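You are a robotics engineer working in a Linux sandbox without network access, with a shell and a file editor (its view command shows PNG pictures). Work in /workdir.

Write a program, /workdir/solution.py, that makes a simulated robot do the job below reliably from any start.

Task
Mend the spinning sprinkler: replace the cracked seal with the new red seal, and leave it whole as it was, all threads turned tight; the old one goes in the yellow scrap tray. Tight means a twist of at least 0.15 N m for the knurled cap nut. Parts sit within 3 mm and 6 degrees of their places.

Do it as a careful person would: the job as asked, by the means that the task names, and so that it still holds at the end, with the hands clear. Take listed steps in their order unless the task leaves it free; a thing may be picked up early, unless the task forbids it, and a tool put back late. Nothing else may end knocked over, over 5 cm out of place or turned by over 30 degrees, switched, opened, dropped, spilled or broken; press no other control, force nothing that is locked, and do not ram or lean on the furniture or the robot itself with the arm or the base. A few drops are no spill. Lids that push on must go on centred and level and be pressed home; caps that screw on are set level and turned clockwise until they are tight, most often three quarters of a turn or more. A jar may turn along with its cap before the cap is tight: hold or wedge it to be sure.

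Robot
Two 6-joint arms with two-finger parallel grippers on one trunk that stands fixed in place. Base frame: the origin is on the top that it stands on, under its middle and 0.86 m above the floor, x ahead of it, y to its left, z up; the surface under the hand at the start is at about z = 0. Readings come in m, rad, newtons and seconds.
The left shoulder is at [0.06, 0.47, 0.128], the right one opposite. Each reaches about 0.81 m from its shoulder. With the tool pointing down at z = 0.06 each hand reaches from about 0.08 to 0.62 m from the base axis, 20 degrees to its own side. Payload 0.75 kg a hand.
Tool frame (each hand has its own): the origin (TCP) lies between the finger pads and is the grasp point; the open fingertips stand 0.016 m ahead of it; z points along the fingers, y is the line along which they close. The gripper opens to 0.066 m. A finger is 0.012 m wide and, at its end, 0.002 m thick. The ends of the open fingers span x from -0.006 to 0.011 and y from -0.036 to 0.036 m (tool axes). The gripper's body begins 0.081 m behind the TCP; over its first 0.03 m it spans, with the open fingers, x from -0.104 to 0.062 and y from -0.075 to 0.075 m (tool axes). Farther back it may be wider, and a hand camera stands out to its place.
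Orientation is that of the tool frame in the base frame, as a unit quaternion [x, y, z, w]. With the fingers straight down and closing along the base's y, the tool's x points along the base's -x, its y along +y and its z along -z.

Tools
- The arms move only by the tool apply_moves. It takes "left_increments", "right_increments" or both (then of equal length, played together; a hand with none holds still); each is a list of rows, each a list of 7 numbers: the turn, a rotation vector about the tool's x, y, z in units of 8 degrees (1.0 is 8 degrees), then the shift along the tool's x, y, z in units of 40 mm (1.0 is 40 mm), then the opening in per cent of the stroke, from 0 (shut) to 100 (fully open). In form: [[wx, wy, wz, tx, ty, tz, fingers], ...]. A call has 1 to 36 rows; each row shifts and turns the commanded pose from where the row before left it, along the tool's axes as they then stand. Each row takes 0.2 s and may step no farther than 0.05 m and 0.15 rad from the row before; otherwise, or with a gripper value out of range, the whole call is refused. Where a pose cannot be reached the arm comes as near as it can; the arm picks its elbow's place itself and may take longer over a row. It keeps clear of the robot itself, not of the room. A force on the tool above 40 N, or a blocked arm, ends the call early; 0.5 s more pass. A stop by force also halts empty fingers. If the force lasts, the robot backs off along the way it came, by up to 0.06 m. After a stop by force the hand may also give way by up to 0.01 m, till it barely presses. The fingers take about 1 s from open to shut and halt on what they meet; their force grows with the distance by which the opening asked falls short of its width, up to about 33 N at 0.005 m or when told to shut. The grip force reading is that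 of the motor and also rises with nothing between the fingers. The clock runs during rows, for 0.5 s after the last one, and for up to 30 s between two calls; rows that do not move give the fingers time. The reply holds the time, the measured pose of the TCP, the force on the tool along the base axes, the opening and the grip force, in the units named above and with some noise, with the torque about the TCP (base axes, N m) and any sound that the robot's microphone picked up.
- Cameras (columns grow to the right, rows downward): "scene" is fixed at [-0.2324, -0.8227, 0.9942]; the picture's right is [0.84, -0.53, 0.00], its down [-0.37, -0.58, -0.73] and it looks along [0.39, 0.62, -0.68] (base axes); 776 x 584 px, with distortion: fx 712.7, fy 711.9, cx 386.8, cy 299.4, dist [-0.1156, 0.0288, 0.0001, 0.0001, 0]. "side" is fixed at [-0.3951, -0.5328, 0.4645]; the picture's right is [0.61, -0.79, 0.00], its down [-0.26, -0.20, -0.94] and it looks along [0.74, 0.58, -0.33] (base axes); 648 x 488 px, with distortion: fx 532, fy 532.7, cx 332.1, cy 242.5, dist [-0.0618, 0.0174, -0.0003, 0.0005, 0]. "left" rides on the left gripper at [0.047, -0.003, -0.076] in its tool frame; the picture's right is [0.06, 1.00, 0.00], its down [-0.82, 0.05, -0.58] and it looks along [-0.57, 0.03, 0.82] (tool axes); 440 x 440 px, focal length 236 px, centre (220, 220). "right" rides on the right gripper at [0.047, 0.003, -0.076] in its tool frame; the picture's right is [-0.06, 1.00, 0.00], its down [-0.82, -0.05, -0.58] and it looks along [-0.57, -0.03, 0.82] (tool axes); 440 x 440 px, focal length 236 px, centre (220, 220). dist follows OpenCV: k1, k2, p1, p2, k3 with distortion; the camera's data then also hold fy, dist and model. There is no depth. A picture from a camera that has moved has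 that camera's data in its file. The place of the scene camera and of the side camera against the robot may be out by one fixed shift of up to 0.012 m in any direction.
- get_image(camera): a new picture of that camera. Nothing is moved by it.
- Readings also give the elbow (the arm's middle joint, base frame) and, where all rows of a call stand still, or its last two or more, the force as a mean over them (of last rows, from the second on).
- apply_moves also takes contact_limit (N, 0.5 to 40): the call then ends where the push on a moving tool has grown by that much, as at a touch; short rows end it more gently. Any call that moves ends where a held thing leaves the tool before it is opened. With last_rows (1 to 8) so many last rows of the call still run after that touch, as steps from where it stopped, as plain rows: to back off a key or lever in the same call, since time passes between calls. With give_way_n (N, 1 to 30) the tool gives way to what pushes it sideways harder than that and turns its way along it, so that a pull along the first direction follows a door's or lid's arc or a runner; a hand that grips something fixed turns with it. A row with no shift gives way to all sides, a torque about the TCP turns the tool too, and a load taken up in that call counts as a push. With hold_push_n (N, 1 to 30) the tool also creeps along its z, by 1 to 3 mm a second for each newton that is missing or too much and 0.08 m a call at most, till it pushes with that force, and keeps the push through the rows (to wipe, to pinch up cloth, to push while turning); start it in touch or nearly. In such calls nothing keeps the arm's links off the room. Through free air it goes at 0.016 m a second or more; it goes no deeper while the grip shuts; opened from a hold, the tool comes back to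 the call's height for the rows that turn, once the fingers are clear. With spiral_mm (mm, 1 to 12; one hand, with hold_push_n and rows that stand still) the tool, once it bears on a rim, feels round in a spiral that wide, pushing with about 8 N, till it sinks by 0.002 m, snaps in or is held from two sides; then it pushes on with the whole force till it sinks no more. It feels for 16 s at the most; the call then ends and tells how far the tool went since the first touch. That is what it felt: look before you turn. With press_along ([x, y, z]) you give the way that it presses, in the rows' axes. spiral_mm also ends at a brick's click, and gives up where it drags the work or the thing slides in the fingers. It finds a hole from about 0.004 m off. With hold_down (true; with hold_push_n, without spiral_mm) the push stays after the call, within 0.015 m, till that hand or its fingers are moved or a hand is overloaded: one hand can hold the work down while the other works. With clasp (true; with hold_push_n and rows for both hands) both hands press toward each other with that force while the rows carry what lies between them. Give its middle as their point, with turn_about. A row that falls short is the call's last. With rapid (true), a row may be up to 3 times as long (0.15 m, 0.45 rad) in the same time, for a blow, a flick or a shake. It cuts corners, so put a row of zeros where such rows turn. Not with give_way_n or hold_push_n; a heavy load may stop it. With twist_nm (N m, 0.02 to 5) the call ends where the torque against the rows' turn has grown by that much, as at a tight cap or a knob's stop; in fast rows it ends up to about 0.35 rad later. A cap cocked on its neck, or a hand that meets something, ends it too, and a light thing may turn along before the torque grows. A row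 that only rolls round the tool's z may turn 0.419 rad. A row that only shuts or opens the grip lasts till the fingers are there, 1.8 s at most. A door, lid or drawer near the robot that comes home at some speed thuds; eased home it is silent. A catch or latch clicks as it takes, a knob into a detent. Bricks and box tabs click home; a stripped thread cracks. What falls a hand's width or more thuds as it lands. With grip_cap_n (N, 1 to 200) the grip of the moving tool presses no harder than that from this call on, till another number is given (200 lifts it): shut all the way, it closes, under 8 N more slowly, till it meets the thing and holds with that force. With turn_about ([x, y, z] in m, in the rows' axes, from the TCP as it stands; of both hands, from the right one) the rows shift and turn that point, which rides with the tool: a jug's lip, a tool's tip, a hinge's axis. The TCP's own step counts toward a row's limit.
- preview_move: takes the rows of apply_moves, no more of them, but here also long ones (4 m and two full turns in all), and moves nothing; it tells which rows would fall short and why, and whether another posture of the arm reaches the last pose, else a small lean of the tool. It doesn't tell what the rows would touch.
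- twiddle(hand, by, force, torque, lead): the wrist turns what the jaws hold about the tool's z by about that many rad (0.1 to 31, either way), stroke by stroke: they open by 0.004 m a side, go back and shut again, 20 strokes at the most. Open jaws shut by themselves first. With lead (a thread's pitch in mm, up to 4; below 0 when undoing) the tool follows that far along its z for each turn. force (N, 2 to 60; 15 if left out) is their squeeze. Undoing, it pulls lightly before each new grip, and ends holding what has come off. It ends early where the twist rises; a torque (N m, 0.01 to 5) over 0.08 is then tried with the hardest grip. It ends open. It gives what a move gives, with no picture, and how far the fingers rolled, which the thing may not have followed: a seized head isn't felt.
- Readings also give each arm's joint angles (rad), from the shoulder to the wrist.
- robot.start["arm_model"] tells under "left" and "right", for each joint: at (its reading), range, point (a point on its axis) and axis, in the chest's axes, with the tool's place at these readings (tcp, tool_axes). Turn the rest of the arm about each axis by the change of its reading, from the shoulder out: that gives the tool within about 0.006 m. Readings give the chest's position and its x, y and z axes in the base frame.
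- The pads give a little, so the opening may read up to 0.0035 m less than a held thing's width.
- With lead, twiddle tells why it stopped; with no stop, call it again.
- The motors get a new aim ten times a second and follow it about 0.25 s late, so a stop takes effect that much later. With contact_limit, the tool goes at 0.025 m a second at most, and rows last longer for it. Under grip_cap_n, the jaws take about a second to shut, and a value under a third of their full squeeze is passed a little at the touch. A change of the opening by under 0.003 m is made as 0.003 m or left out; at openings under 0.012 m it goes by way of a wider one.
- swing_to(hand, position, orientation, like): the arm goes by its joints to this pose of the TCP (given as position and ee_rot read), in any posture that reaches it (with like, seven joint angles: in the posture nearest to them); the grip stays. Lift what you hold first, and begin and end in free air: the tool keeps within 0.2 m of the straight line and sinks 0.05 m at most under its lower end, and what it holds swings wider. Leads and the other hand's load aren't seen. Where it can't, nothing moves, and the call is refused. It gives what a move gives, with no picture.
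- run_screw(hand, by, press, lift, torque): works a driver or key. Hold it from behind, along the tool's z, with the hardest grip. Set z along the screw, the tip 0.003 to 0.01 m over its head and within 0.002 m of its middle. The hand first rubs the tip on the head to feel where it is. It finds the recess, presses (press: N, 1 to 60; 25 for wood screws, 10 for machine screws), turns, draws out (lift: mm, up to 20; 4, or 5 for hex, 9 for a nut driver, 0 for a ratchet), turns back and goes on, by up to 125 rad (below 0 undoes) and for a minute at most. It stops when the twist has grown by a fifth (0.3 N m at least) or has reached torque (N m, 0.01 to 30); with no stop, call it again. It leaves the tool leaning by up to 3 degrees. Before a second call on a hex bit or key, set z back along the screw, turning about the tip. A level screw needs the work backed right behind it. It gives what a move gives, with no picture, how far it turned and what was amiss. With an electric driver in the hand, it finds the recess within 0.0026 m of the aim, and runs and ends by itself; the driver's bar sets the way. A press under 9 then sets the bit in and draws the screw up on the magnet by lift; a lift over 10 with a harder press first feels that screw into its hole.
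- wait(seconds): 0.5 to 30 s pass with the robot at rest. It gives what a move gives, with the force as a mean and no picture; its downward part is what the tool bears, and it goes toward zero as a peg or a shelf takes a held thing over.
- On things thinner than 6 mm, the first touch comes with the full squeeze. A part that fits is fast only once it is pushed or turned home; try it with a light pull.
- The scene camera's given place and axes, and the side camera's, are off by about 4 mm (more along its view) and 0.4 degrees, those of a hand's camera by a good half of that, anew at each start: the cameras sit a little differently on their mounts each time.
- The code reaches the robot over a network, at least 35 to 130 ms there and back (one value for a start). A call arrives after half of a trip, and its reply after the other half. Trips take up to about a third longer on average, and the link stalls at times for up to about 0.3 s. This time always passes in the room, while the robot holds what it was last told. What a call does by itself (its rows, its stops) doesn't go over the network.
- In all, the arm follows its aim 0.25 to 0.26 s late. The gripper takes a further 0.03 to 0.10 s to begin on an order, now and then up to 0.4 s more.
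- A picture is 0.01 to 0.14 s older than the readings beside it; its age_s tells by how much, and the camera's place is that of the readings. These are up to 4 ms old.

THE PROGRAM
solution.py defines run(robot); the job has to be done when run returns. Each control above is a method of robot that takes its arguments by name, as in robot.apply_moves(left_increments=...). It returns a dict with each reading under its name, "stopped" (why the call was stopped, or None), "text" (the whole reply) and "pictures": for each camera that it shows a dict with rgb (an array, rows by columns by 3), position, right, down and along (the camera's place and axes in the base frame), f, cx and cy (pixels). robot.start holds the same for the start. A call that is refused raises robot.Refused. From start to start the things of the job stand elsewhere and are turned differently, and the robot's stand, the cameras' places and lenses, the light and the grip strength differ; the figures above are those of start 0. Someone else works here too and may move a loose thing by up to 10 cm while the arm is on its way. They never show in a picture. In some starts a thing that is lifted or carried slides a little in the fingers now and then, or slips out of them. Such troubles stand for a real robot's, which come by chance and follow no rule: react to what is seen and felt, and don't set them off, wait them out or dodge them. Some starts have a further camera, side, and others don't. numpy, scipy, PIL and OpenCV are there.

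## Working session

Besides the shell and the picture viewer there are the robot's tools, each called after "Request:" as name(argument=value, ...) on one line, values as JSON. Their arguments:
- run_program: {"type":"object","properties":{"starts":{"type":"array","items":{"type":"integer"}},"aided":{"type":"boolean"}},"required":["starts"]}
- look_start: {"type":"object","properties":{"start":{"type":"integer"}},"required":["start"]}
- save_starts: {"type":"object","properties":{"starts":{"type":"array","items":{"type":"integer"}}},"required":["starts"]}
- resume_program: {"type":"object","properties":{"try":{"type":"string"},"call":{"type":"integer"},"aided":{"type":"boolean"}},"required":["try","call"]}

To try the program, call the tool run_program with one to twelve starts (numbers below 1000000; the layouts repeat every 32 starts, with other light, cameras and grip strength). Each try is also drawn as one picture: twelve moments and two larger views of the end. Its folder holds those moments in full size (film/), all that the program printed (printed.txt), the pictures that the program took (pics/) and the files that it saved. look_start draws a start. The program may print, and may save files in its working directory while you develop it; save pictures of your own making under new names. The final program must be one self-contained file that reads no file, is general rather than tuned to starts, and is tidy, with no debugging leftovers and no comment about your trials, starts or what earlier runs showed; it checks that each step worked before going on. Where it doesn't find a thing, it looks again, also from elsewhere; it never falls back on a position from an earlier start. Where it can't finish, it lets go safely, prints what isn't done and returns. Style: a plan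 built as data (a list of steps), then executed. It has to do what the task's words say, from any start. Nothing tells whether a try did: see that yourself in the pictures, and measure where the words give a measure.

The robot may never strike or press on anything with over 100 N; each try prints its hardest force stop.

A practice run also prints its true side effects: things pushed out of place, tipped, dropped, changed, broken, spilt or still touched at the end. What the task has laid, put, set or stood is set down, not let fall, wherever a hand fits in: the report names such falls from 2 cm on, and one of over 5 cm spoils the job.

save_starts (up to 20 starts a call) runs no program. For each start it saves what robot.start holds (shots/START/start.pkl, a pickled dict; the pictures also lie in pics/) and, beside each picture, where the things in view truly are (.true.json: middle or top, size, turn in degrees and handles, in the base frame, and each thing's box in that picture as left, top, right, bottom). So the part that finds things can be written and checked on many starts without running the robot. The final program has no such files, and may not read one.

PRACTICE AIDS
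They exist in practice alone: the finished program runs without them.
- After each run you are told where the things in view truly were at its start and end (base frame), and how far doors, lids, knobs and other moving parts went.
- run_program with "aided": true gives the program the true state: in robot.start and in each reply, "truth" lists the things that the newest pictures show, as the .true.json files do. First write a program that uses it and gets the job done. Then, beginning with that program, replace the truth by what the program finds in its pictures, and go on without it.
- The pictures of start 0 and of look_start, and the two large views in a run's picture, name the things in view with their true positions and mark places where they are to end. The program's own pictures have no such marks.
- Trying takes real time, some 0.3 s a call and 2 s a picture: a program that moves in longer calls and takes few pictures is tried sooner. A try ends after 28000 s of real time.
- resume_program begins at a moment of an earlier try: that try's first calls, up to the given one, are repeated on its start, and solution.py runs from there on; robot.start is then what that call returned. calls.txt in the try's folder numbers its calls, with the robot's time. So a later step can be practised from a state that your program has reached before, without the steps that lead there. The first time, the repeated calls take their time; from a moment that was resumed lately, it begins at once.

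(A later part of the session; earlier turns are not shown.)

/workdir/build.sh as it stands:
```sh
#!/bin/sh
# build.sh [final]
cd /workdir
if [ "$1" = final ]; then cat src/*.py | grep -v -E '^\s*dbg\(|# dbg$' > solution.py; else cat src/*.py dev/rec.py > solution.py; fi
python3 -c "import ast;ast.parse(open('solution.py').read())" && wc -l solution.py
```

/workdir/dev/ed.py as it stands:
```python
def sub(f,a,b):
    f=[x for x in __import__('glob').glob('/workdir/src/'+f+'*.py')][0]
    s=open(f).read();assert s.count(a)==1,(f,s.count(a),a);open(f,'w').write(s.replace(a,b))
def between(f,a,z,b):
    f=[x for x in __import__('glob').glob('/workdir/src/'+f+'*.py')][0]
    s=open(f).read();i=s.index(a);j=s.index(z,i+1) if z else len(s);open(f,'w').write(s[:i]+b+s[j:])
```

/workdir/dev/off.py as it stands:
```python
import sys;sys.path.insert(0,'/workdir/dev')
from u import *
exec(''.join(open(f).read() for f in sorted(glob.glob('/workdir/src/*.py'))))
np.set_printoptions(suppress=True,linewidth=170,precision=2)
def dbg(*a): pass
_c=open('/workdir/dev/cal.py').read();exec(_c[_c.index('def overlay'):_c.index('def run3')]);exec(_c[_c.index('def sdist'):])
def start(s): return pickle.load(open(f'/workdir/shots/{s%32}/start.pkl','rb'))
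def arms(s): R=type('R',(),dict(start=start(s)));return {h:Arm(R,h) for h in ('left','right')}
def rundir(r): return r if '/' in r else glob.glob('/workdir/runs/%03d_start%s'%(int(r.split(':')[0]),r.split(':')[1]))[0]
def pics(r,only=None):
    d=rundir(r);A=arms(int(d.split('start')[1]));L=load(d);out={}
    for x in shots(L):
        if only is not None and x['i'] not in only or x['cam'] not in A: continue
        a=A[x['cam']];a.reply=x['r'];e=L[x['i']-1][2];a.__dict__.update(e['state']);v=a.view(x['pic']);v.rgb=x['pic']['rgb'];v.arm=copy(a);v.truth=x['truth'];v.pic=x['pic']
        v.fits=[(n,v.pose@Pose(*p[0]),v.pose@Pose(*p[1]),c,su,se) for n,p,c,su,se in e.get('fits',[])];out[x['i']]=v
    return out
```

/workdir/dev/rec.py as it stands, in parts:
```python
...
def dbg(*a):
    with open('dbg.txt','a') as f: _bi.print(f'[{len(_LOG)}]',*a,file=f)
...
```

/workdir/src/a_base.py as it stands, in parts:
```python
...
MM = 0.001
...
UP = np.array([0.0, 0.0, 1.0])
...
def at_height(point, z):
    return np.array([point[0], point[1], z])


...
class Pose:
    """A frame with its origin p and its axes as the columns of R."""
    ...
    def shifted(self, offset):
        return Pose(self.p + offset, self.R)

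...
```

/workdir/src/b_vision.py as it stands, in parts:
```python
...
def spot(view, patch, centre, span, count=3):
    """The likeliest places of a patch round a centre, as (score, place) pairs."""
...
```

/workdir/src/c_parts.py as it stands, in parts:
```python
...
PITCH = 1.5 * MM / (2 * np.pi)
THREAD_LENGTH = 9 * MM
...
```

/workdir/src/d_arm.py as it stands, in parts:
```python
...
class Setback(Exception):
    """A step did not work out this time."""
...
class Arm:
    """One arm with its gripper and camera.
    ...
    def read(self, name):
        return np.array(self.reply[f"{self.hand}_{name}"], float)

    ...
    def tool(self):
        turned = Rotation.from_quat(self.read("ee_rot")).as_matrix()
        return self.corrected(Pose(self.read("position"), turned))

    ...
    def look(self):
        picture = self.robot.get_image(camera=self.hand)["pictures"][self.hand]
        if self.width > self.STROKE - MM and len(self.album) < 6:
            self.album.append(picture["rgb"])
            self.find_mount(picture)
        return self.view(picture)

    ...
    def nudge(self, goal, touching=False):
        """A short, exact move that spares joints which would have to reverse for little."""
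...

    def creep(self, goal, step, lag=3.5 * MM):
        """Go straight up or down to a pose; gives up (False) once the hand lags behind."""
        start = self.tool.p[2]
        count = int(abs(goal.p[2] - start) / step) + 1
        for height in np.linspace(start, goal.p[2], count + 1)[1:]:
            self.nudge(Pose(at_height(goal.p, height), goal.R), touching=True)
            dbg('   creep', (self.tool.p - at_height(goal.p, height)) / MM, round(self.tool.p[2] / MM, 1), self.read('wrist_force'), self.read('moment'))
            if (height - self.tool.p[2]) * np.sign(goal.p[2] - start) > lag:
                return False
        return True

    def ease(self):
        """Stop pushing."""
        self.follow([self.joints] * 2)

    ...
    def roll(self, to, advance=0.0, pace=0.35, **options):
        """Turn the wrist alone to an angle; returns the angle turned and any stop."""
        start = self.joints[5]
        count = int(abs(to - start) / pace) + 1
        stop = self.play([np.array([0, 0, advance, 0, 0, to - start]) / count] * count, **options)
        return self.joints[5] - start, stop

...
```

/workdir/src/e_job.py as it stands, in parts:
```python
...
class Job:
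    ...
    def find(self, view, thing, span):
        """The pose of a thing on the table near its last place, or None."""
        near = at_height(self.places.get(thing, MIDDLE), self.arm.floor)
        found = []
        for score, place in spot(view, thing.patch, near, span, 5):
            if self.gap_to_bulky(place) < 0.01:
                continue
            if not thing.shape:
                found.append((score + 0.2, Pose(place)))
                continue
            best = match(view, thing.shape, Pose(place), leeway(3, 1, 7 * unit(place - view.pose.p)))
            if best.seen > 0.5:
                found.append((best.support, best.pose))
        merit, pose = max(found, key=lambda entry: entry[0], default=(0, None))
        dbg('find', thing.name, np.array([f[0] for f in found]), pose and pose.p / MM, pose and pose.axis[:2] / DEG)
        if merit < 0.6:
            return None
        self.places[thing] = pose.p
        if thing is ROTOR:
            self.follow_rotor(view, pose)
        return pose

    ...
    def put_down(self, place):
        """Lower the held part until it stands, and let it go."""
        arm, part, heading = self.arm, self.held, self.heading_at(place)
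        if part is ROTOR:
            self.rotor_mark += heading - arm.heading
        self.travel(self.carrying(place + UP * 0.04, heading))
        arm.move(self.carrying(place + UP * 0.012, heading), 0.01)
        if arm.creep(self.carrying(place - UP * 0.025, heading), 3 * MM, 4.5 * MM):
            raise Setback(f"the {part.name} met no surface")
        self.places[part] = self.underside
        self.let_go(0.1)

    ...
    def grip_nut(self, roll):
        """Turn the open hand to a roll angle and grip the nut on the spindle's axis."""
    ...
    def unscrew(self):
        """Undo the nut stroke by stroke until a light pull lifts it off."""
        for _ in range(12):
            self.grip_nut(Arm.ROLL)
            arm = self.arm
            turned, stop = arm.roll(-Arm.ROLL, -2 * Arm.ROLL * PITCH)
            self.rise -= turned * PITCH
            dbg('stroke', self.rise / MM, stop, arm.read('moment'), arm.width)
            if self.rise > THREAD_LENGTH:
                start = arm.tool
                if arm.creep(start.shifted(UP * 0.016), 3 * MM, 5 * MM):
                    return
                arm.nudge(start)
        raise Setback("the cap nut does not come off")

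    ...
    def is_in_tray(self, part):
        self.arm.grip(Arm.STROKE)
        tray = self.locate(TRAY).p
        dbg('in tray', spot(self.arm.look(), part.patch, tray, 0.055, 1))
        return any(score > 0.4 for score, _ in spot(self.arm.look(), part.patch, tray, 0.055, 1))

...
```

```bash
cd /workdir && for d in runs/016_start*; do echo == $d; for s in "fit the red/{f=1} /===== put the rotor" "put the rotor/{f=1} /===== screw"; do awk "/===== $s/{f=0} f" $d/dbg.txt | grep -E "creep|rub" | sed -E 's/.*rub.*/r/; s/.*creep \[[^]]* ([-0-9.]+) *\] ([0-9.]+) \[[^]]* ([-0-9.]+) *\] \[.*/(\2 \3)/' | sed -E 's/\.[0-9]*//g' | tr '\n' ' '; echo; done; done
```

```text
== runs/016_start10


== runs/016_start11
(171 4) (169 4) (165 4) (164 4) (164 4) (162 4) (161 1) (157 3) (157 2) (155 6) (152 4) (151 6) (147 5) (143 5) (139 7) (136 9) (130 8) (126 9) (120 8) (115 8) (110 8) (105 7) (100 8) (99 5) (97 9) (94 9) (91 14) (91 19) (91 21) 
(192 0) (191 -0) (189 1) (187 1) (184 1) (184 1) (181 0) (179 0) (178 2) (176 2) (174 3) (173 2) (171 2) (167 2) (162 2) (158 2) (153 1) (147 2) (144 2) (138 2) (132 2) (130 2) (127 3) (126 9) (126 16) (126 19) 
== runs/016_start12
(167 5) (165 5) (163 5) (161 5) (158 4) (158 5) (155 5) (151 1) (151 1) (150 7) (147 4) (147 4) (141 5) (136 5) (130 5) (127 6) (121 5) (116 4) (112 5) (107 4) (102 5) (98 5) (93 4) (89 10) (89 14) (89 22) (89 25) 
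(191 -7) (187 0) (187 0) (184 -2) (183 2) (181 2) (180 2) (178 2) (175 0) (175 2) (173 5) (171 3) (169 2) (167 4) (163 3) (158 3) (155 5) (152 7) (149 7) (143 7) (137 5) (132 4) (131 4) (129 5) (126 4) (123 9) (123 17) (123 20) 
== runs/016_start13
(172 0) (167 4) (165 4) (163 3) (162 4) (160 4) (158 5) (156 5) (154 5) (154 9) (150 5) (149 5) (144 5) (139 5) (134 4) (130 4) (125 5) (120 5) (115 4) (111 5) (108 7) (100 2) (97 5) (94 4) (91 4) (90 12) (90 15) (90 21) 
(189 1) (187 2) (186 2) (185 1) (184 2) (181 1) (179 1) (178 2) (175 2) (173 1) (172 2) (170 2) (169 1) (165 3) (161 4) (156 3) (152 2) (148 3) (145 2) (138 3) (133 3) (128 2) (125 2) (123 7) (123 16) (122 19) (122 22) 
== runs/016_start14
(172 4) (169 0) (166 3) (165 -2) (162 4) (161 4) (160 5) (157 5) (157 10) (156 14) (155 5) (151 7) (148 4) (146 7) (141 7) (135 4) (130 5) (126 5) (120 4) (117 6) (115 8) (109 8) (104 6) (99 7) (99 8) (93 5) (93 12) (92 18) (92 20) 
(189 2) (184 2) (184 -4) (184 -4) (177 1) (177 -6) (180 -8) (175 2) (174 1) (172 0) (170 1) (168 1) (164 2) (158 2) (153 2) (148 2) (144 3) (139 2) (134 2) (130 3) (126 2) (124 12) (124 14) (124 16) (124 18) 
== runs/016_start2
(169 5) (170 -1) (170 2) (165 5) (164 2) (164 -3) (160 4) (158 7) (157 7) (155 6) (152 -4) (152 5) (150 7) (148 13) (145 19) (144 22) r r r r (142 0) (141 19) (141 21) r r r r (139 0) (138 18) (137 18) r r r r (134 -1) (134 18) (132 18) r r r (130 -3) (129 14) (126 14) r r r (123 -2) (123 7) (120 13) r r r (118 -0) (118 8) r r r r (115 -3) (113 11) (112 10) r r r r (109 -3) (108 4) (108 7) r r r (105 -4) (105 8) (102 8) (100 9) (98 6) (95 7) (93 6) (93 15) 
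(192 0) (190 0) (188 1) (185 0) (184 1) (183 3) (180 2) (179 1) (177 1) (175 2) (172 1) (170 2) (167 2) (163 1) (158 2) (153 1) (148 2) (143 2) (138 2) (133 2) (131 2) (127 0) (125 6) (125 12) (125 16) (125 18) 
== runs/016_start5
(170 5) (170 4) (168 5) (166 4) (163 4) (162 4) (160 4) (158 4) (156 4) (155 4) (152 4) (151 3) (147 3) (143 5) (140 6) (133 6) (130 6) (124 5) (118 5) (113 4) (110 6) (104 5) (99 5) (96 2) (94 6) (92 6) (91 18) (91 19) (91 20) 
(191 -0) (189 -0) (188 3) (186 2) (184 2) (182 2) (180 2) (178 2) (176 2) (175 2) (174 2) (172 2) (169 2) (165 2) (161 2) (155 2) (151 2) (146 3) (140 2) (136 0) (131 2) (129 4) (125 3) (125 11) (124 17) (124 18) 
== runs/016_start7
(167 -5) (160 3) (159 2) (157 3) (155 2) (154 -3) (150 6) (150 -0) (146 -3) (146 -1) (142 5) (142 -2) (139 4) (134 5) (130 6) (125 5) (120 5) (116 5) (108 5) (107 5) (102 6) (95 4) (90 5) (87 4) (85 10) (85 15) (85 18) (85 20) 
(187 0) (187 -3) (187 -4) (183 1) (181 1) (179 -7) (178 -3) (175 2) (173 2) (171 3) (170 2) (168 3) (166 2) (162 2) (157 1) (152 2) (148 1) (143 2) (138 2) (133 2) (129 3) (126 2) (124 6) (123 16) (123 17) (123 20) 
== runs/016_start8
(161 2) (159 4) (158 2) (156 3) (152 4) (149 -4) (149 -1) (148 4) (147 6) (143 5) (141 4) (139 6) (134 4) (129 5) (127 4) (120 5) (117 5) (113 5) (108 6) (104 7) (100 5) (94 5) (89 5) (87 5) (84 4) (83 14) (83 17) (83 18) 
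(195 2) (195 -1) (189 1) (187 1) (183 2) (183 2) (180 1) (180 1) (178 2) (178 1) (177 2) (175 2) (173 2) (170 0) (166 1) (160 -1) (159 2) (153 2) (150 2) (143 0) (137 1) (135 1) (133 4) (130 5) (127 11) (127 15) (127 17) 
== runs/016_start9
(162 4) (162 -1) (163 5) (159 4) (159 -3) (155 5) (154 4) (153 9) (146 -4) (145 -2) (144 11) (137 2) (132 3) (127 2) (122 2) (117 4) (111 1) (106 4) (102 4) (95 4) (93 2) (90 16) (90 17) (90 20) (89 22) 
(187 0) (182 2) (182 -8) (183 1) (178 2) (177 -3) (171 4) (171 -7) (171 -1) (165 2) (165 -9) (166 -1) (161 1) (155 2) (150 2) (146 1) (141 2) (135 2) (131 3) (128 3) (124 4) (122 5) (122 13) (122 15) (122 15) 
```

```bash
cd /workdir && cat > /tmp/e.py <<'EOF'
exec(open('/workdir/dev/ed.py').read())
between('d','    def creep(','    def ease(','''    def creep(self, goal, step, lag=3.5 * MM, push=26):
        """Go straight up or down to a pose; gives up (False) at that lag or push (N)."""
        start = self.tool.p[2]
        way, count = np.sign(goal.p[2] - start), int(abs(goal.p[2] - start) / step) + 1
        for height in np.linspace(start, goal.p[2], count + 1)[1:]:
            self.nudge(Pose(at_height(goal.p, height), goal.R), touching=True)
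            dbg('   creep', (self.tool.p - at_height(goal.p, height)) / MM, round(self.tool.p[2] / MM, 1), self.read('wrist_force'), self.read('moment'))
            if way * (height - self.tool.p[2]) > lag or -way * self.read("wrist_force")[2] > push:
                return False
        return True

''')
sub('e','3 * MM, 4.5 * MM):\n            raise Setback(f"the {part.name} met no surface")','2 * MM, 4.5 * MM, 13):\n            raise Setback(f"the {part.name} met no surface")')
sub('e','''        for _ in range(12):
            self.grip_nut(Arm.ROLL)
            arm = self.arm
            turned, stop = arm.roll(-Arm.ROLL, -2 * Arm.ROLL * PITCH)
            self.rise -= turned * PITCH
            dbg('stroke', self.rise / MM, stop, arm.read('moment'), arm.width)
            if self.rise > THREAD_LENGTH:
                start = arm.tool
                if arm.creep(start.shifted(UP * 0.016), 3 * MM, 5 * MM):
''','''        undone = self.rise
        for _ in range(12):
            self.grip_nut(Arm.ROLL)
            arm = self.arm
            turned, _ = arm.roll(-Arm.ROLL, -2 * Arm.ROLL * PITCH)
            self.rise -= turned * PITCH
            undone -= turned * PITCH
            dbg('stroke', self.rise / MM, arm.read('moment'), arm.width)
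            if undone > THREAD_LENGTH:
                start = arm.tool
                if arm.creep(start.shifted(UP * 0.016), 2.5 * MM, 5 * MM, 15):
''')
sub('e','if merit < 0.6:','if merit < (0.6 if span > 0.2 else 0.45):')
sub('e','''        dbg('in tray', spot(self.arm.look(), part.patch, tray, 0.055, 1))
        return any(score > 0.4 for score, _ in spot(self.arm.look(), part.patch, tray, 0.055, 1))''','''        seen = spot(self.arm.look(), part.patch, tray, 0.055, 1)
        dbg('in tray', seen)
        return any(score > 0.3 for score, _ in seen)''')
EOF
python3 /tmp/e.py && ./build.sh
```

```text
1400 solution.py
```

Request:
run_program(starts=[15,16,17,18,19,20,21,22,23,24,25,26], aided=true)

```text
start 15: the program ran to its end; ended at 607 s after 417 calls; force stops 0; side effects: none; picture: runs/017_start15/film.png
truly, at the start (base frame, m): sprinkler foot middle [0.241, -0.061, 0.073], turned -84.0 degrees; red seal middle [0.152, 0.1, 0.011], turned -57.0 degrees; sprinkler rotor middle [0.227, -0.061, 0.125], turned -84.0 degrees; knurled cap nut middle [0.235, -0.061, 0.149], turned -84.0 degrees; cracked seal middle [0.235, -0.061, 0.077], turned -84.0 degrees; yellow scrap tray top [0.205, -0.256, 0.004], turned -106.0 degrees; sprinkler leaflet middle [0.569, -0.276, 0.133], turned -89.0 degrees; yellow scrap tray middle [0.205, -0.256, 0.014], turned -106.0 degrees; spares dish middle [0.152, 0.1, 0.004], turned -57.0 degrees
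truly, at the end (base frame, m): sprinkler foot middle [0.241, -0.061, 0.073], turned -84.0 degrees; red seal middle [0.235, -0.061, 0.077], turned -35.0 degrees; sprinkler rotor middle [0.227, -0.061, 0.125], turned -79.0 degrees; knurled cap nut middle [0.235, -0.061, 0.149], turned -159.0 degrees; cracked seal middle [0.201, -0.262, 0.011], turned -92.0 degrees; yellow scrap tray top [0.205, -0.255, 0.004], turned -106.0 degrees; yellow scrap tray middle [0.205, -0.255, 0.014], turned -106.0 degrees; sprinkler leaflet middle [0.569, -0.276, 0.133], turned -89.0 degrees; spares dish middle [0.152, 0.1, 0.004], turned -57.0 degrees
The sprinkler is mended.

start 16: the program ran to its end; ended at 603 s after 390 calls; force stops 0; side effects: none; picture: runs/017_start16/film.png
truly, at the start (base frame, m): sprinkler foot middle [0.17, -0.046, 0.073], turned -73.0 degrees; red seal middle [0.212, 0.121, 0.011], turned -77.0 degrees; sprinkler rotor middle [0.156, -0.049, 0.125], turned -73.0 degrees; knurled cap nut middle [0.164, -0.048, 0.149], turned -73.0 degrees; cracked seal middle [0.164, -0.048, 0.077], turned -73.0 degrees; yellow scrap tray top [0.259, -0.243, 0.004], turned -85.0 degrees; sprinkler leaflet middle [0.509, -0.287, 0.133], turned -112.0 degrees; yellow scrap tray middle [0.259, -0.243, 0.014], turned -85.0 degrees; spares dish middle [0.212, 0.121, 0.004], turned -77.0 degrees
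truly, at the end (base frame, m): sprinkler foot middle [0.168, -0.044, 0.073], turned -74.0 degrees; red seal middle [0.163, -0.046, 0.077], turned -106.0 degrees; sprinkler rotor middle [0.155, -0.046, 0.125], turned -75.0 degrees; knurled cap nut middle [0.163, -0.046, 0.149], turned -144.0 degrees; cracked seal middle [0.24, -0.246, 0.011], turned -97.0 degrees; yellow scrap tray top [0.259, -0.243, 0.004], turned -85.0 degrees; yellow scrap tray middle [0.259, -0.243, 0.014], turned -85.0 degrees; sprinkler leaflet middle [0.509, -0.287, 0.133], turned -112.0 degrees; spares dish middle [0.213, 0.121, 0.004], turned -77.0 degrees
The sprinkler is mended.

start 17: the program ran to its end; ended at 711 s after 488 calls; force stops 0; side effects: none; picture: runs/017_start17/film.png
truly, at the start (base frame, m): sprinkler foot middle [0.337, -0.086, 0.073], turned -71.0 degrees; red seal middle [0.174, 0.038, 0.011], turned -94.0 degrees; sprinkler rotor middle [0.323, -0.089, 0.125], turned -71.0 degrees; knurled cap nut middle [0.331, -0.088, 0.149], turned -71.0 degrees; cracked seal middle [0.331, -0.088, 0.077], turned -71.0 degrees; yellow scrap tray top [0.22, -0.28, 0.004], turned -96.0 degrees; spares dish middle [0.174, 0.038, 0.004], turned -94.0 degrees; yellow scrap tray middle [0.22, -0.28, 0.014], turned -96.0 degrees; sprinkler leaflet middle [0.617, -0.197, 0.133], turned -90.0 degrees
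truly, at the end (base frame, m): sprinkler foot middle [0.337, -0.086, 0.073], turned -72.0 degrees; red seal middle [0.332, -0.088, 0.077], turned -98.0 degrees; sprinkler rotor middle [0.324, -0.089, 0.125], turned -71.0 degrees; knurled cap nut middle [0.332, -0.088, 0.149], turned -144.0 degrees; cracked seal middle [0.217, -0.288, 0.011], turned -95.0 degrees; yellow scrap tray top [0.22, -0.28, 0.004], turned -96.0 degrees; yellow scrap tray middle [0.22, -0.28, 0.014], turned -96.0 degrees
lift off the rotor and set it aside: the right arm was stopped: stopped in row 13 (right hand): the held thing left the tool; the commanded pose is now the measured one
put the rotor back: the rotor is nowhere to be seen
screw the cap nut tight: the right arm was stopped: stopped in row 6 (right hand): the held thing left the tool; the commanded pose is now the measured one
The sprinkler is mended.

start 18: the program ran to its end; ended at 640 s after 413 calls; force stops 0; side effects: none; picture: runs/017_start18/film.png
truly, at the start (base frame, m): sprinkler foot middle [0.163, -0.037, 0.073], turned -103.0 degrees; red seal middle [0.245, 0.141, 0.011], turned -60.0 degrees; sprinkler rotor middle [0.15, -0.032, 0.125], turned -103.0 degrees; knurled cap nut middle [0.157, -0.035, 0.149], turned -103.0 degrees; cracked seal middle [0.157, -0.035, 0.077], turned -103.0 degrees; yellow scrap tray top [0.107, -0.227, 0.004], turned -93.0 degrees; yellow scrap tray middle [0.107, -0.227, 0.014], turned -93.0 degrees; sprinkler leaflet middle [0.546, -0.148, 0.133], turned -87.0 degrees
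truly, at the end (base frame, m): sprinkler foot middle [0.163, -0.036, 0.073], turned -103.0 degrees; red seal middle [0.158, -0.035, 0.077], turned -81.0 degrees; sprinkler rotor middle [0.15, -0.031, 0.125], turned -102.0 degrees; knurled cap nut middle [0.158, -0.035, 0.149], turned 140.0 degrees; cracked seal middle [0.101, -0.234, 0.011], turned -122.0 degrees; yellow scrap tray top [0.107, -0.227, 0.004], turned -93.0 degrees; yellow scrap tray middle [0.107, -0.227, 0.014], turned -93.0 degrees; spares dish middle [0.245, 0.141, 0.004], turned -60.0 degrees; sprinkler leaflet middle [0.546, -0.148, 0.133], turned -87.0 degrees
The sprinkler is mended.

start 19: the program ran to its end; ended at 591 s after 400 calls; force stops 0; side effects: none; picture: runs/017_start19/film.png
truly, at the start (base frame, m): sprinkler foot middle [0.33, -0.047, 0.073], turned -65.0 degrees; red seal middle [0.056, 0.13, 0.011], turned -86.0 degrees; sprinkler rotor middle [0.317, -0.052, 0.125], turned -65.0 degrees; knurled cap nut middle [0.325, -0.05, 0.149], turned -65.0 degrees; cracked seal middle [0.325, -0.05, 0.077], turned -65.0 degrees; yellow scrap tray top [0.074, -0.121, 0.004], turned -95.0 degrees; yellow scrap tray middle [0.074, -0.121, 0.014], turned -95.0 degrees; spares dish middle [0.056, 0.13, 0.004], turned -86.0 degrees; sprinkler leaflet middle [0.596, -0.165, 0.133], turned -79.0 degrees
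truly, at the end (base frame, m): sprinkler foot middle [0.332, -0.049, 0.073], turned -66.0 degrees; red seal middle [0.327, -0.051, 0.077], turned -67.0 degrees; sprinkler rotor middle [0.319, -0.052, 0.125], turned -70.0 degrees; knurled cap nut middle [0.326, -0.051, 0.149], turned -131.0 degrees; cracked seal middle [0.074, -0.135, 0.011], turned -73.0 degrees; yellow scrap tray top [0.074, -0.121, 0.004], turned -95.0 degrees; yellow scrap tray middle [0.074, -0.121, 0.014], turned -95.0 degrees; spares dish middle [0.063, 0.134, 0.004], turned -86.0 degrees
The sprinkler is mended.

start 20: the program ran to its end; ended at 606 s after 403 calls; force stops 0; side effects: none; picture: runs/017_start20/film.png
truly, at the start (base frame, m): sprinkler foot middle [0.139, -0.023, 0.073], turned -89.0 degrees; red seal middle [0.215, 0.131, 0.011], turned -58.0 degrees; sprinkler rotor middle [0.125, -0.022, 0.125], turned -89.0 degrees; knurled cap nut middle [0.133, -0.023, 0.149], turned -89.0 degrees; cracked seal middle [0.133, -0.023, 0.077], turned -89.0 degrees; yellow scrap tray top [0.161, -0.233, 0.004], turned -120.0 degrees; spares dish middle [0.215, 0.131, 0.004], turned -58.0 degrees; yellow scrap tray middle [0.161, -0.233, 0.014], turned -120.0 degrees; sprinkler leaflet middle [0.587, -0.203, 0.133], turned -104.0 degrees
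truly, at the end (base frame, m): sprinkler foot middle [0.139, -0.023, 0.073], turned -90.0 degrees; red seal middle [0.133, -0.023, 0.077], turned -60.0 degrees; sprinkler rotor middle [0.125, -0.021, 0.125], turned -89.0 degrees; knurled cap nut middle [0.133, -0.023, 0.149], turned -177.0 degrees; cracked seal middle [0.155, -0.237, 0.011], turned -63.0 degrees; yellow scrap tray top [0.161, -0.233, 0.004], turned -120.0 degrees; yellow scrap tray middle [0.161, -0.233, 0.014], turned -120.0 degrees; spares dish middle [0.215, 0.131, 0.004], turned -58.0 degrees; sprinkler leaflet middle [0.587, -0.203, 0.133], turned -104.0 degrees
lift off the rotor and set it aside: the right arm was stopped: stopped in row 18 (right hand): the held thing left the tool; the commanded pose is now the measured one
The sprinkler is mended.

start 21: the program ran to its end; ended at 693 s after 458 calls; force stops 0; side effects: none; picture: runs/017_start21/film.png
truly, at the start (base frame, m): sprinkler foot middle [0.164, 0.037, 0.073], turned 73.0 degrees; red seal middle [0.101, -0.146, 0.011], turned 84.0 degrees; sprinkler rotor middle [0.176, 0.032, 0.125], turned 73.0 degrees; knurled cap nut middle [0.169, 0.036, 0.149], turned 73.0 degrees; cracked seal middle [0.169, 0.036, 0.077], turned 73.0 degrees; spares dish middle [0.101, -0.146, 0.004], turned 84.0 degrees; yellow scrap tray middle [0.002, 0.215, 0.014], turned 99.0 degrees
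truly, at the end (base frame, m): sprinkler foot middle [0.164, 0.038, 0.073], turned 73.0 degrees; red seal middle [0.169, 0.036, 0.077], turned 95.0 degrees; sprinkler rotor middle [0.176, 0.031, 0.125], turned 70.0 degrees; knurled cap nut middle [0.128, 0.254, 0.013], turned 92.0 degrees; cracked seal middle [-0.004, 0.228, 0.011], turned 44.0 degrees; spares dish middle [0.101, -0.146, 0.004], turned 84.0 degrees; yellow scrap tray middle [0.002, 0.215, 0.014], turned 99.0 degrees
put the rotor back: the left arm was stopped: stopped in row 4 (left hand): the held thing left the tool; the commanded pose is now the measured one
screw the cap nut tight: the left arm was stopped: stopped in row 6 (left hand): the held thing left the tool; the commanded pose is now the measured one
screw the cap nut tight: the cap nut cannot be made out
screw the cap nut tight: the cap nut cannot be made out
screw the cap nut tight: the cap nut sits askew in the fingers
screw the cap nut tight: the left arm was stopped: stopped in row 4 (left hand): the held thing left the tool; the commanded pose is now the measured one
screw the cap nut tight: the cap nut sits askew in the fingers
Not done: screw the cap nut tight; look the sprinkler over

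start 22: the program ran to its end; ended at 600 s after 416 calls; force stops 0; side effects: none; picture: runs/017_start22/film.png
truly, at the start (base frame, m): sprinkler foot middle [0.17, -0.038, 0.073], turned -83.0 degrees; red seal middle [0.163, 0.143, 0.011], turned -77.0 degrees; sprinkler rotor middle [0.157, -0.038, 0.125], turned -83.0 degrees; knurled cap nut middle [0.165, -0.038, 0.149], turned -83.0 degrees; cracked seal middle [0.165, -0.038, 0.077], turned -83.0 degrees; yellow scrap tray top [0.193, -0.274, 0.004], turned -118.0 degrees; spares dish middle [0.163, 0.143, 0.004], turned -77.0 degrees; yellow scrap tray middle [0.193, -0.274, 0.014], turned -118.0 degrees; sprinkler leaflet middle [0.576, -0.27, 0.133], turned -112.0 degrees
truly, at the end (base frame, m): sprinkler foot middle [0.17, -0.038, 0.073], turned -83.0 degrees; red seal middle [0.165, -0.038, 0.077], turned -69.0 degrees; sprinkler rotor middle [0.157, -0.037, 0.125], turned -85.0 degrees; knurled cap nut middle [0.165, -0.038, 0.149], turned -150.0 degrees; cracked seal middle [0.184, -0.285, 0.011], turned -100.0 degrees; yellow scrap tray top [0.193, -0.273, 0.004], turned -118.0 degrees; yellow scrap tray middle [0.193, -0.273, 0.014], turned -118.0 degrees; sprinkler leaflet middle [0.576, -0.27, 0.133], turned -112.0 degrees; spares dish middle [0.164, 0.144, 0.004], turned -77.0 degrees
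screw the cap nut tight: the cap nut sits askew in the fingers
The sprinkler is mended.

start 23: the program ran to its end; ended at 620 s after 424 calls; force stops 0; side effects: none; picture: runs/017_start23/film.png
truly, at the start (base frame, m): sprinkler foot middle [0.183, -0.044, 0.073], turned -110.0 degrees; red seal middle [0.144, 0.14, 0.011], turned -62.0 degrees; sprinkler rotor middle [0.171, -0.038, 0.125], turned -110.0 degrees; knurled cap nut middle [0.178, -0.043, 0.149], turned -110.0 degrees; cracked seal middle [0.178, -0.043, 0.077], turned -110.0 degrees; yellow scrap tray top [0.218, -0.258, 0.004], turned -45.0 degrees; sprinkler leaflet middle [0.495, -0.252, 0.133], turned -78.0 degrees; spares dish middle [0.144, 0.14, 0.004], turned -62.0 degrees; yellow scrap tray middle [0.218, -0.258, 0.014], turned -45.0 degrees
truly, at the end (base frame, m): sprinkler foot middle [0.181, -0.042, 0.073], turned -113.0 degrees; red seal middle [0.176, -0.04, 0.077], turned -73.0 degrees; sprinkler rotor middle [0.169, -0.035, 0.125], turned -116.0 degrees; knurled cap nut middle [0.176, -0.04, 0.149], turned 175.0 degrees; cracked seal middle [0.201, -0.267, 0.011], turned -146.0 degrees; yellow scrap tray top [0.218, -0.258, 0.004], turned -45.0 degrees; yellow scrap tray middle [0.218, -0.258, 0.014], turned -45.0 degrees; sprinkler leaflet middle [0.495, -0.252, 0.133], turned -78.0 degrees; spares dish middle [0.145, 0.14, 0.004], turned -62.0 degrees
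The sprinkler is mended.

start 24: the program ran to its end; ended at 610 s after 401 calls; force stops 0; side effects: none; picture: runs/017_start24/film.png
truly, at the start (base frame, m): sprinkler foot middle [0.188, 0.1, 0.073], turned 89.0 degrees; red seal middle [0.107, -0.105, 0.011], turned 110.0 degrees; sprinkler rotor middle [0.202, 0.099, 0.125], turned 89.0 degrees; knurled cap nut middle [0.194, 0.1, 0.149], turned 89.0 degrees; cracked seal middle [0.194, 0.1, 0.077], turned 89.0 degrees; yellow scrap tray top [0.058, 0.282, 0.004], turned 73.0 degrees; yellow scrap tray middle [0.058, 0.282, 0.014], turned 73.0 degrees
truly, at the end (base frame, m): sprinkler foot middle [0.189, 0.1, 0.073], turned 89.0 degrees; red seal middle [0.195, 0.099, 0.077], turned 124.0 degrees; sprinkler rotor middle [0.203, 0.098, 0.125], turned 89.0 degrees; knurled cap nut middle [0.195, 0.1, 0.149], turned -82.0 degrees; cracked seal middle [0.067, 0.29, 0.011], turned 55.0 degrees; yellow scrap tray top [0.058, 0.282, 0.004], turned 73.0 degrees; yellow scrap tray middle [0.058, 0.282, 0.014], turned 73.0 degrees; spares dish middle [0.107, -0.104, 0.004], turned 110.0 degrees
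The sprinkler is mended.

start 25: the program ran to its end; ended at 604 s after 423 calls; force stops 0; side effects: none; picture: runs/017_start25/film.png
truly, at the start (base frame, m): sprinkler foot middle [0.162, -0.039, 0.073], turned -79.0 degrees; red seal middle [0.263, 0.14, 0.011], turned -77.0 degrees; sprinkler rotor middle [0.148, -0.04, 0.125], turned -79.0 degrees; knurled cap nut middle [0.156, -0.04, 0.149], turned -79.0 degrees; cracked seal middle [0.156, -0.04, 0.077], turned -79.0 degrees; yellow scrap tray top [0.156, -0.247, 0.004], turned -103.0 degrees; yellow scrap tray middle [0.156, -0.247, 0.014], turned -103.0 degrees; sprinkler leaflet middle [0.568, -0.314, 0.133], turned -111.0 degrees
truly, at the end (base frame, m): sprinkler foot middle [0.161, -0.038, 0.073], turned -80.0 degrees; red seal middle [0.156, -0.039, 0.077], turned -118.0 degrees; sprinkler rotor middle [0.148, -0.039, 0.125], turned -75.0 degrees; knurled cap nut middle [0.155, -0.038, 0.149], turned -144.0 degrees; cracked seal middle [0.15, -0.253, 0.011], turned -88.0 degrees; yellow scrap tray top [0.156, -0.247, 0.004], turned -103.0 degrees; yellow scrap tray middle [0.156, -0.247, 0.014], turned -103.0 degrees; sprinkler leaflet middle [0.568, -0.314, 0.133], turned -111.0 degrees; spares dish middle [0.263, 0.14, 0.004], turned -77.0 degrees
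screw the cap nut tight: the cap nut is no longer where it was
The sprinkler is mended.

start 26: the program ran to its end; ended at 573 s after 388 calls; force stops 0; side effects: none; picture: runs/017_start26/film.png
truly, at the start (base frame, m): sprinkler foot middle [0.203, 0.041, 0.073], turned 116.0 degrees; red seal middle [0.226, -0.126, 0.011], turned 101.0 degrees; sprinkler rotor middle [0.216, 0.046, 0.125], turned 116.0 degrees; knurled cap nut middle [0.208, 0.044, 0.149], turned 116.0 degrees; cracked seal middle [0.208, 0.044, 0.077], turned 116.0 degrees; yellow scrap tray top [0.198, 0.232, 0.004], turned 85.0 degrees; spares dish middle [0.226, -0.126, 0.004], turned 101.0 degrees; yellow scrap tray middle [0.198, 0.232, 0.014], turned 85.0 degrees
truly, at the end (base frame, m): sprinkler foot middle [0.203, 0.042, 0.073], turned 116.0 degrees; red seal middle [0.208, 0.044, 0.077], turned 117.0 degrees; sprinkler rotor middle [0.216, 0.046, 0.125], turned 115.0 degrees; knurled cap nut middle [0.208, 0.044, 0.149], turned 12.0 degrees; cracked seal middle [0.199, 0.24, 0.011], turned 144.0 degrees; yellow scrap tray top [0.199, 0.232, 0.004], turned 85.0 degrees; yellow scrap tray middle [0.199, 0.232, 0.014], turned 85.0 degrees; spares dish middle [0.232, -0.128, 0.004], turned 102.0 degrees
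The sprinkler is mended.
```

```bash
cd /workdir && awk '/===== screw/{f=1} f' runs/017_start21/dbg.txt | cut -c1-190 | head -70
```

```text
[298] ===== screw the cap nut tight 441.7
[301] find cap nut [0.68 0.36 0.04] [341.75 446.71   1.01] [0.02 0.02]
[305] find cap nut [0.87 0.85 0.87] [340.05 449.08   4.33] [0.02 0.14]
[307] find cap nut [0.9  0.87 0.86] [339.78 449.47   4.11] [-0.02  0.09]
[314] grip cap nut 0.0259 32.5
[316] TRUE capnut 341 449 30 77 0 |
[316] free [-0.34 -0.18 23.01] [0.66 0.58] [0.85 0.7 ]
[316] held cap nut [-0.07 -0.23 22.73] [0. 0.] [0.74 0.72]
[317] TEXT ['stopped in row 6 (left hand): the held thing left the tool; the commanded pose is now the measured one']
[317] >> screw the cap nut tight: the left arm was stopped: stopped in row 6 (left hand): the held thing left the tool; the commanded pose is now the measured one
[317] ===== screw the cap nut tight 469.0
[325] TRUE capnut 311 427 -4 100 90 |
[325] sight left [168.92  40.95   2.11] [0. 0.] [0.78 1.  ]
[325] on spindle cap nut [0. 0. 5.] [0. 0.]
[327] find cap nut [0.41 0.07 0.04] [311.99 425.97   4.53] [ 0.07 -0.02]
[331] find cap nut [0.75 0.31 0.68 0.48 0.45] [316.02 422.26   6.73] [0.1  0.03]
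[333] find cap nut [0.4  0.08] [312.52 424.84   2.78] [0.03 0.01]
[337] find cap nut [0.69 0.5  0.35 0.72 0.43] [320.34 425.29   0.3 ] [-0.07 -0.01]
[339] find cap nut [0.44 0.12] [312.58 424.32   2.37] [0.03 0.04]
[343] find cap nut [0.78 0.4  0.27 0.39 0.81] [320.23 424.5    1.  ] [-0.1   0.04]
[343] >> screw the cap nut tight: the cap nut cannot be made out
[343] ===== screw the cap nut tight 513.8
[349] find cap nut [0.44 0.15] [312.53 424.48   2.05] [0.02 0.06]
[353] find cap nut [0.69 0.5  0.58 0.31 0.48] [316.45 422.29   6.25] [0.09 0.02]
[355] find cap nut [0.4  0.08] [311.89 424.8    2.34] [0.01 0.01]
[359] find cap nut [0.72 0.23 0.45 0.66 0.55] [315.96 422.23   6.96] [0.1  0.03]
[361] find cap nut [0.44 0.12] [312.53 424.77   2.67] [0.04 0.02]
[365] find cap nut [0.78 0.35 0.5  0.68 0.48] [316.05 422.48   7.06] [0.11 0.03]
[365] >> screw the cap nut tight: the cap nut cannot be made out
[365] ===== screw the cap nut tight 547.0
[371] find cap nut [0.4 0. ] [311.69 424.75   2.08] [0.01 0.02]
[375] find cap nut [0.75 0.69 0.27 0.35 0.4 ] [316.46 422.55   6.66] [0.1  0.03]
[377] find cap nut [0.48 0.16] [312.34 424.52   2.09] [0.02 0.05]
[381] find cap nut [0.68 0.55 0.2 ] [310.11 428.3   12.33] [0.1  0.11]
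[383] find cap nut [0.63 0.05 0.34] [310.35 428.6   10.83] [0.04 0.12]
[386] grip cap nut 0.0266 33.2
[388] TRUE capnut 311 428 21 88 89 |
[388] free [-1.82  0.09 22.4 ] [ 4.42 -0.1 ] [0.6  0.68]
[388] held cap nut [-0.32 -0.03 21.92] [0. 0.] [0.39 0.68]
[388] >> screw the cap nut tight: the cap nut sits askew in the fingers
[388] ===== screw the cap nut tight 577.7
[389] parking rotor [0.33 0.26 0.  ] [0.03 0.25 0.12 0.05 0.03 0.13 0.03 0.19]
[389] parking cap nut [0.31 0.45 0.  ] [0.04 0.41 0.11 0.21 0.27 0.26 0.32 0.03]
[394]    creep [-0.4  -1.16 -0.08] 33.6 [ 1.5 -0.4 11.6] [0.02 0.24 0.08]
[395]    creep [-0.3  -1.16  1.64] 33.4 [-0.2 -0.2 23.8] [0.09 0.36 0.07]
[401] TRUE capnut 313 448 -4 96 90 |
[401] find cap nut [0.52 0.04] [313.98 446.04   3.45] [0.02 0.02]
[405] find cap nut [0.63 0.02 0.59] [312.59 448.11  10.95] [ 0.17 -0.04]
[407] find cap nut [0.66 0.14 0.25] [312.84 448.49   9.28] [ 0.1  -0.06]
[413] grip cap nut 0.0248 33.0
[414] TEXT ['stopped in row 4 (left hand): the held thing left the tool; the commanded pose is now the measured one']
[414] >> screw the cap nut tight: the left arm was stopped: stopped in row 4 (left hand): the held thing left the tool; the commanded pose is now the measured one
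[414] ===== screw the cap nut tight 618.2
[422] TRUE capnut 269 472 -4 49 90 |
[422] sight left [168.78  40.97   2.46] [0. 0.] [0.78 1.  ]
[422] on spindle cap nut [0. 0. 5.] [0. 0.]
[424] find cap nut [0.7  0.26 0.44] [269.33 471.93   4.88] [ 0.04 -0.  ]
[426] find cap nut [0.76 0.68 0.36] [268.78 470.11   3.51] [ 0.03 -0.01]
[430] find cap nut [0.63 0.57] [269.51 472.1    0.5 ] [-0.07  0.06]
[432] find cap nut [0.5  0.52] [267.85 472.82   2.99] [-0.14 -0.22]
[435] grip cap nut 0.0317 33.2
[437] TRUE capnut 268 471 24 50 90 |
[437] free [-0.4  -1.18 22.78] [ 6.36 -2.09] [0.45 0.9 ]
[437] held cap nut [ 1.19 -1.84 22.8 ] [ 0. -0.] [0.45 0.92]
[441] TRUE capnut 171 20 177 -18 89 |
[441] free [ 3.68 -1.52 20.3 ] [-0.81  0.13] [0.41 0.91]
[441] held cap nut [ 1.27 -1.42 22.69] [ 0. -0.] [0.32 0.95]
[441] >> screw the cap nut tight: the cap nut sits askew in the fingers
[441] ===== take the hands away 662.4
[442] parking rotor [0.29 0.29 0.  ] [0.07 0.24 0.07 0.06 0.04 0.09 0.04 0.16]
```

```bash
cd /workdir && awk '/===== lift off/{f=1} /===== put the cracked/{f=0} f' runs/017_start17/dbg.txt | cut -c1-170 | grep -v creep; awk '/===== put the rotor/{f=1} /===== screw/{f=0} f' runs/017_start17/dbg.txt | cut -c1-170 | grep -v creep | head -40; echo; awk '/===== screw/{f=1} f' runs/017_start22/dbg.txt | cut -c1-170 | head -24
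```

```text
[106] ===== lift off the rotor and set it aside 165.2
[110] sight right [331.29 -93.33   0.44] [ 0.26 -0.68] [0.75 0.84]
[113] sight right [331.8  -93.74  -0.19] [-0.09 -0.01] [0.78 0.89]
[116] grip rotor 0.0246 33.5
[117] TEXT ['stopped in row 13 (right hand): the held thing left the tool; the commanded pose is now the measured one']
[117] >> lift off the rotor and set it aside: the right arm was stopped: stopped in row 13 (right hand): the held thing left the tool; the commanded pose is now the measu
[117] ===== lift off the rotor and set it aside 184.3
[125] TRUE sprrot 324 -89 84 -71 0 |
[125] sight right [330.44 -92.9   -0.03] [ 0. -0.] [0.78 1.  ]
[125] on spindle rotor [ 0.2  -0.04  0.31] [0.78 0.8 ]
[128] sight right [331.1  -92.64   0.19] [0.1  0.04] [0.77 0.85]
[131] sight right [331.75 -93.38  -0.3 ] [-0.04  0.03] [0.79 0.9 ]
[137] grip rotor 0.0246 32.7
[139] TRUE sprrot 323 -91 157 -72 0 |
[139] free [ 1.95 -0.07 39.96] [0.52 0.23] [0.69 0.62]
[139] held rotor [ 1.96 -0.07 39.93] [0.52 0.21] [0.69 0.62]
[139] parking rotor [ 0.34 -0.46  0.  ] [0.02 0.4  0.06 0.15 0.13 0.02 0.34 0.23]
[155] TRUE sprrot 338 -454 0 -142 0 |
[155] find rotor [0.63] [ 342.69 -459.06    0.96] [-0.24 -0.24]
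[253] ===== put the rotor back 359.8
[256] find rotor [] None None
[260] find rotor [] None None
[262] find rotor [] None None
[264] find rotor [] None None
[267] find rotor [] None None
[271] find rotor [] None None
[274] find rotor [] None None
[276] find rotor [0.24] [ 361.07 -517.2    -6.7 ] [ 0.47 -0.31]
[280] find rotor [] None None
[282] find rotor [] None None
[284] find rotor [] None None
[287] find rotor [] None None
[291] find rotor [] None None
[294] find rotor [] None None
[296] find rotor [] None None
[296] >> put the rotor back: the rotor is nowhere to be seen
[296] ===== put the rotor back 434.4
[303] find rotor [0.69] [ 342.63 -456.64    4.12] [0.24 0.11]
[307] find rotor [0.7] [ 342.79 -459.35    0.32] [-0.26 -0.37]
[309] find rotor [0.72] [ 342.48 -459.97    0.57] [-0.28  0.11]
[317] grip rotor 0.0246 33.9
[319] TRUE sprrot 337 -453 28 -142 1 |
[319] free [ 2.77  0.2  38.83] [ 0.7  -0.06] [0.69 0.61]
[319] held rotor [ 2.76  0.2  38.85] [ 0.69 -0.05] [0.69 0.61]
[323] TRUE sprrot 329 -76 181 -72 0 |
[323] free [ 2.71  0.15 39.08] [ 0.74 -0.19] [0.76 0.61]
[323] held rotor [ 2.72  0.13 39.08] [ 0.73 -0.18] [0.76 0.61]
[323] sight right [332.04 -93.59   0.28] [-0.1  -0.01] [0.77 0.77]
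[324]   lined [ 0.21 -1.02  0.78]
[325] TRUE sprrot 325 -91 168 -71 0 |
[325] free [ 2.85  0.16 39.02] [ 0.67 -0.21] [0.7  0.61]
[325] held rotor [ 2.84  0.16 39.02] [ 0.67 -0.22] [0.71 0.61]
[325] sight right [331.62 -93.29  -0.28] [0.13 0.02] [0.85 0.67]
[326]   lined [ 0.05  0.72 -0.01]
[327] TRUE sprrot 324 -88 155 -71 0 |
[327] free [ 2.87  0.12 39.04] [ 0.58 -0.15] [0.74 0.61]
[327] held rotor [ 2.86  0.12 39.05] [ 0.59 -0.16] [0.74 0.61]
[327] sight right [331.9  -93.77  -0.85] [0.01 0.01] [0.81 0.65]
[330]   lined [ 0.19  0.13 -0.16]

[293] ===== screw the cap nut tight 413.4
[296] find cap nut [0.92 0.52 0.2  0.04] [ 344.14 -202.38   -0.57] [-0.04 -0.02]
[300] find cap nut [0.94 0.92 0.94] [ 340.71 -201.08    3.87] [-0.02 -0.1 ]
[302] find cap nut [0.98 0.93 0.97] [ 340.1  -201.02    3.18] [-0.01  0.  ]
[309] grip cap nut 0.0272 32.8
[311] TRUE capnut 339 -200 27 171 1 |
[311] free [ 1.61  0.27 24.14] [1.77 0.3 ] [0.75 0.79]
[311] held cap nut [ 1.95  0.43 23.36] [0. 0.] [0.63 0.78]
[315] TRUE capnut 171 -20 178 -160 1 |
[315] free [ 1.18 -0.01 24.79] [-1.17 -1.4 ] [0.75 0.79]
[315] held cap nut [ 1.48 -0.33 23.97] [ 0. -0.] [0.64 0.8 ]
[315] sight right [167.08 -38.77   1.08] [0.02 0.04] [0.71 0.73]
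[316]   lined [ 0.97 -2.04  0.15]
[317] TRUE capnut 166 -39 165 -160 1 |
[317] free [ 1.34 -0.01 24.31] [-2.12 -0.17] [0.62 0.79]
[317] held cap nut [ 1.34  0.09 23.63] [ 0. -0.] [0.63 0.78]
[317] sight right [167.79 -39.12   0.46] [0.06 0.05] [0.68 0.61]
[318]   lined [-0.68  0.07  0.51]
[319] TRUE capnut 165 -37 152 -160 0 |
[319] free [ 4.45 -0.47 21.14] [-3.62  0.24] [0.47 0.75]
[319] held cap nut [ 3.5  -0.6  23.96] [ 0. -0.] [0.33 0.79]
[319] >> screw the cap nut tight: the cap nut sits askew in the fingers
[319] ===== screw the cap nut tight 446.2
[321]    creep [ 0.    0.2  -1.05] 183.1 [ -3.8 -13.9  -6.9] [ 0.34 -0.02  0.02]
```

```bash
cd /workdir && python3 dev/show.py 17:17:155,256,276,303+17:22:317,319 440 - 
```

```text
(no output)
```

View /workdir/v.png

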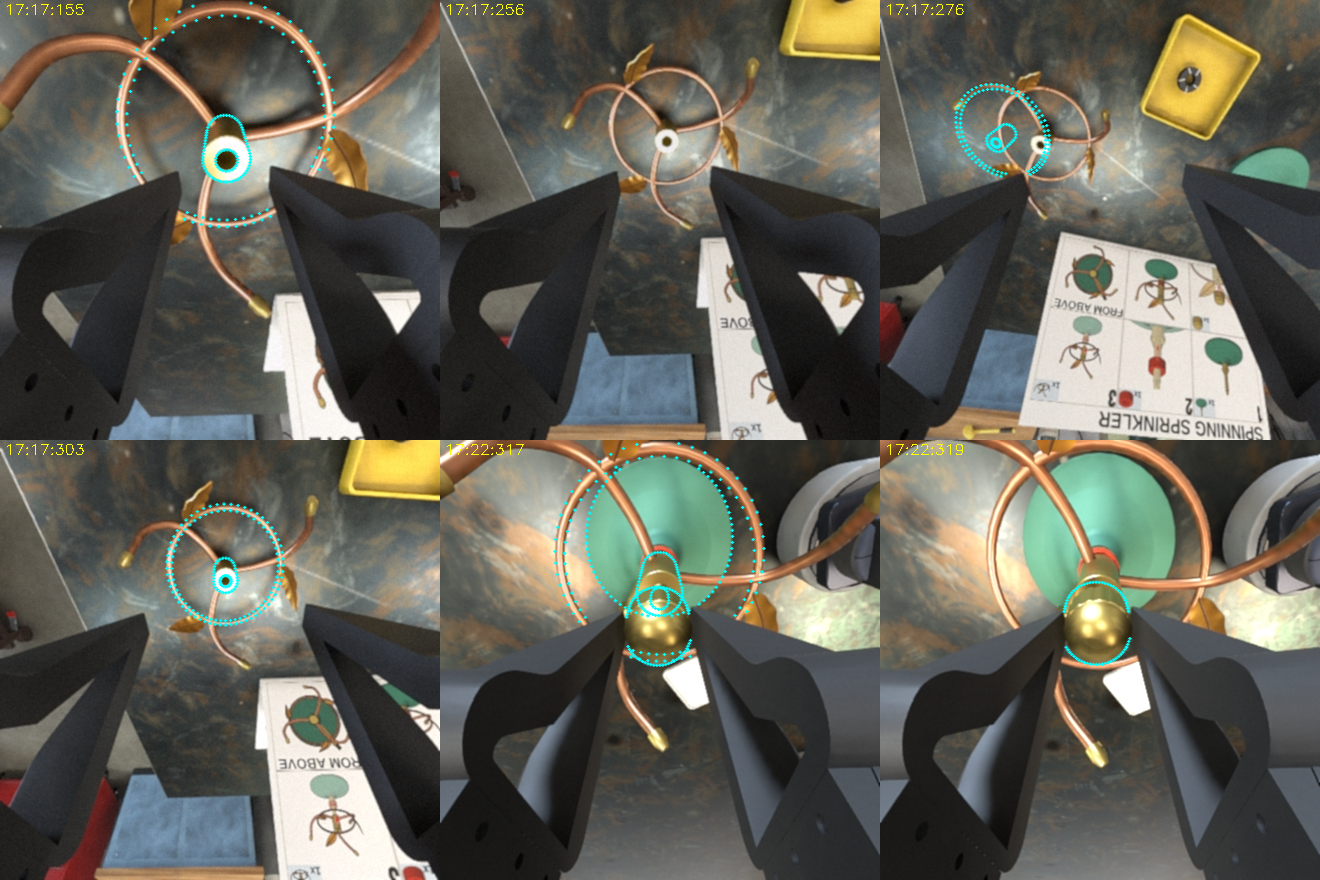

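```bash
cd /workdir && cat dev/off.py; for d in runs/01[5-7]_start*; do grep -A6 "TEXT.*left the tool" $d/dbg.txt | grep -E "TRUE" | head -3 | sed "s|^|$(basename $d) |" | cut -c1-120; done
```

```text
import sys;sys.path.insert(0,'/workdir/dev')
from u import *
exec(''.join(open(f).read() for f in sorted(glob.glob('/workdir/src/*.py'))))
np.set_printoptions(suppress=True,linewidth=170,precision=2)
def dbg(*a): pass
_c=open('/workdir/dev/cal.py').read();exec(_c[_c.index('def overlay'):_c.index('def run3')]);exec(_c[_c.index('def sdist'):])
def start(s): return pickle.load(open(f'/workdir/shots/{s%32}/start.pkl','rb'))
def arms(s): R=type('R',(),dict(start=start(s)));return {h:Arm(R,h) for h in ('left','right')}
def rundir(r): return r if '/' in r else glob.glob('/workdir/runs/%03d_start%s'%(int(r.split(':')[0]),r.split(':')[1]))[0]
def pics(r,only=None):
    d=rundir(r);A=arms(int(d.split('start')[1]));L=load(d);out={}
    for x in shots(L):
        if only is not None and x['i'] not in only or x['cam'] not in A: continue
        a=A[x['cam']];a.reply=x['r'];e=L[x['i']-1][2];a.__dict__.update(e['state']);v=a.view(x['pic']);v.rgb=x['pic']['rgb'];v.arm=copy(a);v.truth=x['truth'];v.pic=x['pic']
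        v.fits=[(n,v.pose@Pose(*p[0]),v.pose@Pose(*p[1]),c,su,se) for n,p,c,su,se in e.get('fits',[])];out[x['i']]=v
    return out
015_start5 [254] TRUE sprrot 337 -445 0 -141 0 |
015_start8 [94] TRUE capnut 335 -43 145 -37 0 | crasea 336 -43 70 -88 0 |
016_start14 [257] TRUE sprrot 337 -434 0 -140 0 |
016_start14 [279] TRUE sprrot 335 -437 0 -140 0 |
016_start7 [257] TRUE sprrot -24 -206 0 -41 0 |
016_start8 [92] TRUE capnut 462 -259 0 56 89 |
016_start8 [116] TRUE sprrot 326 -42 84 -85 0 |
017_start17 [125] TRUE sprrot 324 -89 84 -71 0 |
017_start17 [386] TRUE capnut 71 -195 0 -125 0 |
017_start21 [241] TRUE sprrot 327 271 0 108 0 |
017_start21 [325] TRUE capnut 311 427 -4 100 90 |
017_start21 [422] TRUE capnut 269 472 -4 49 90 |
```

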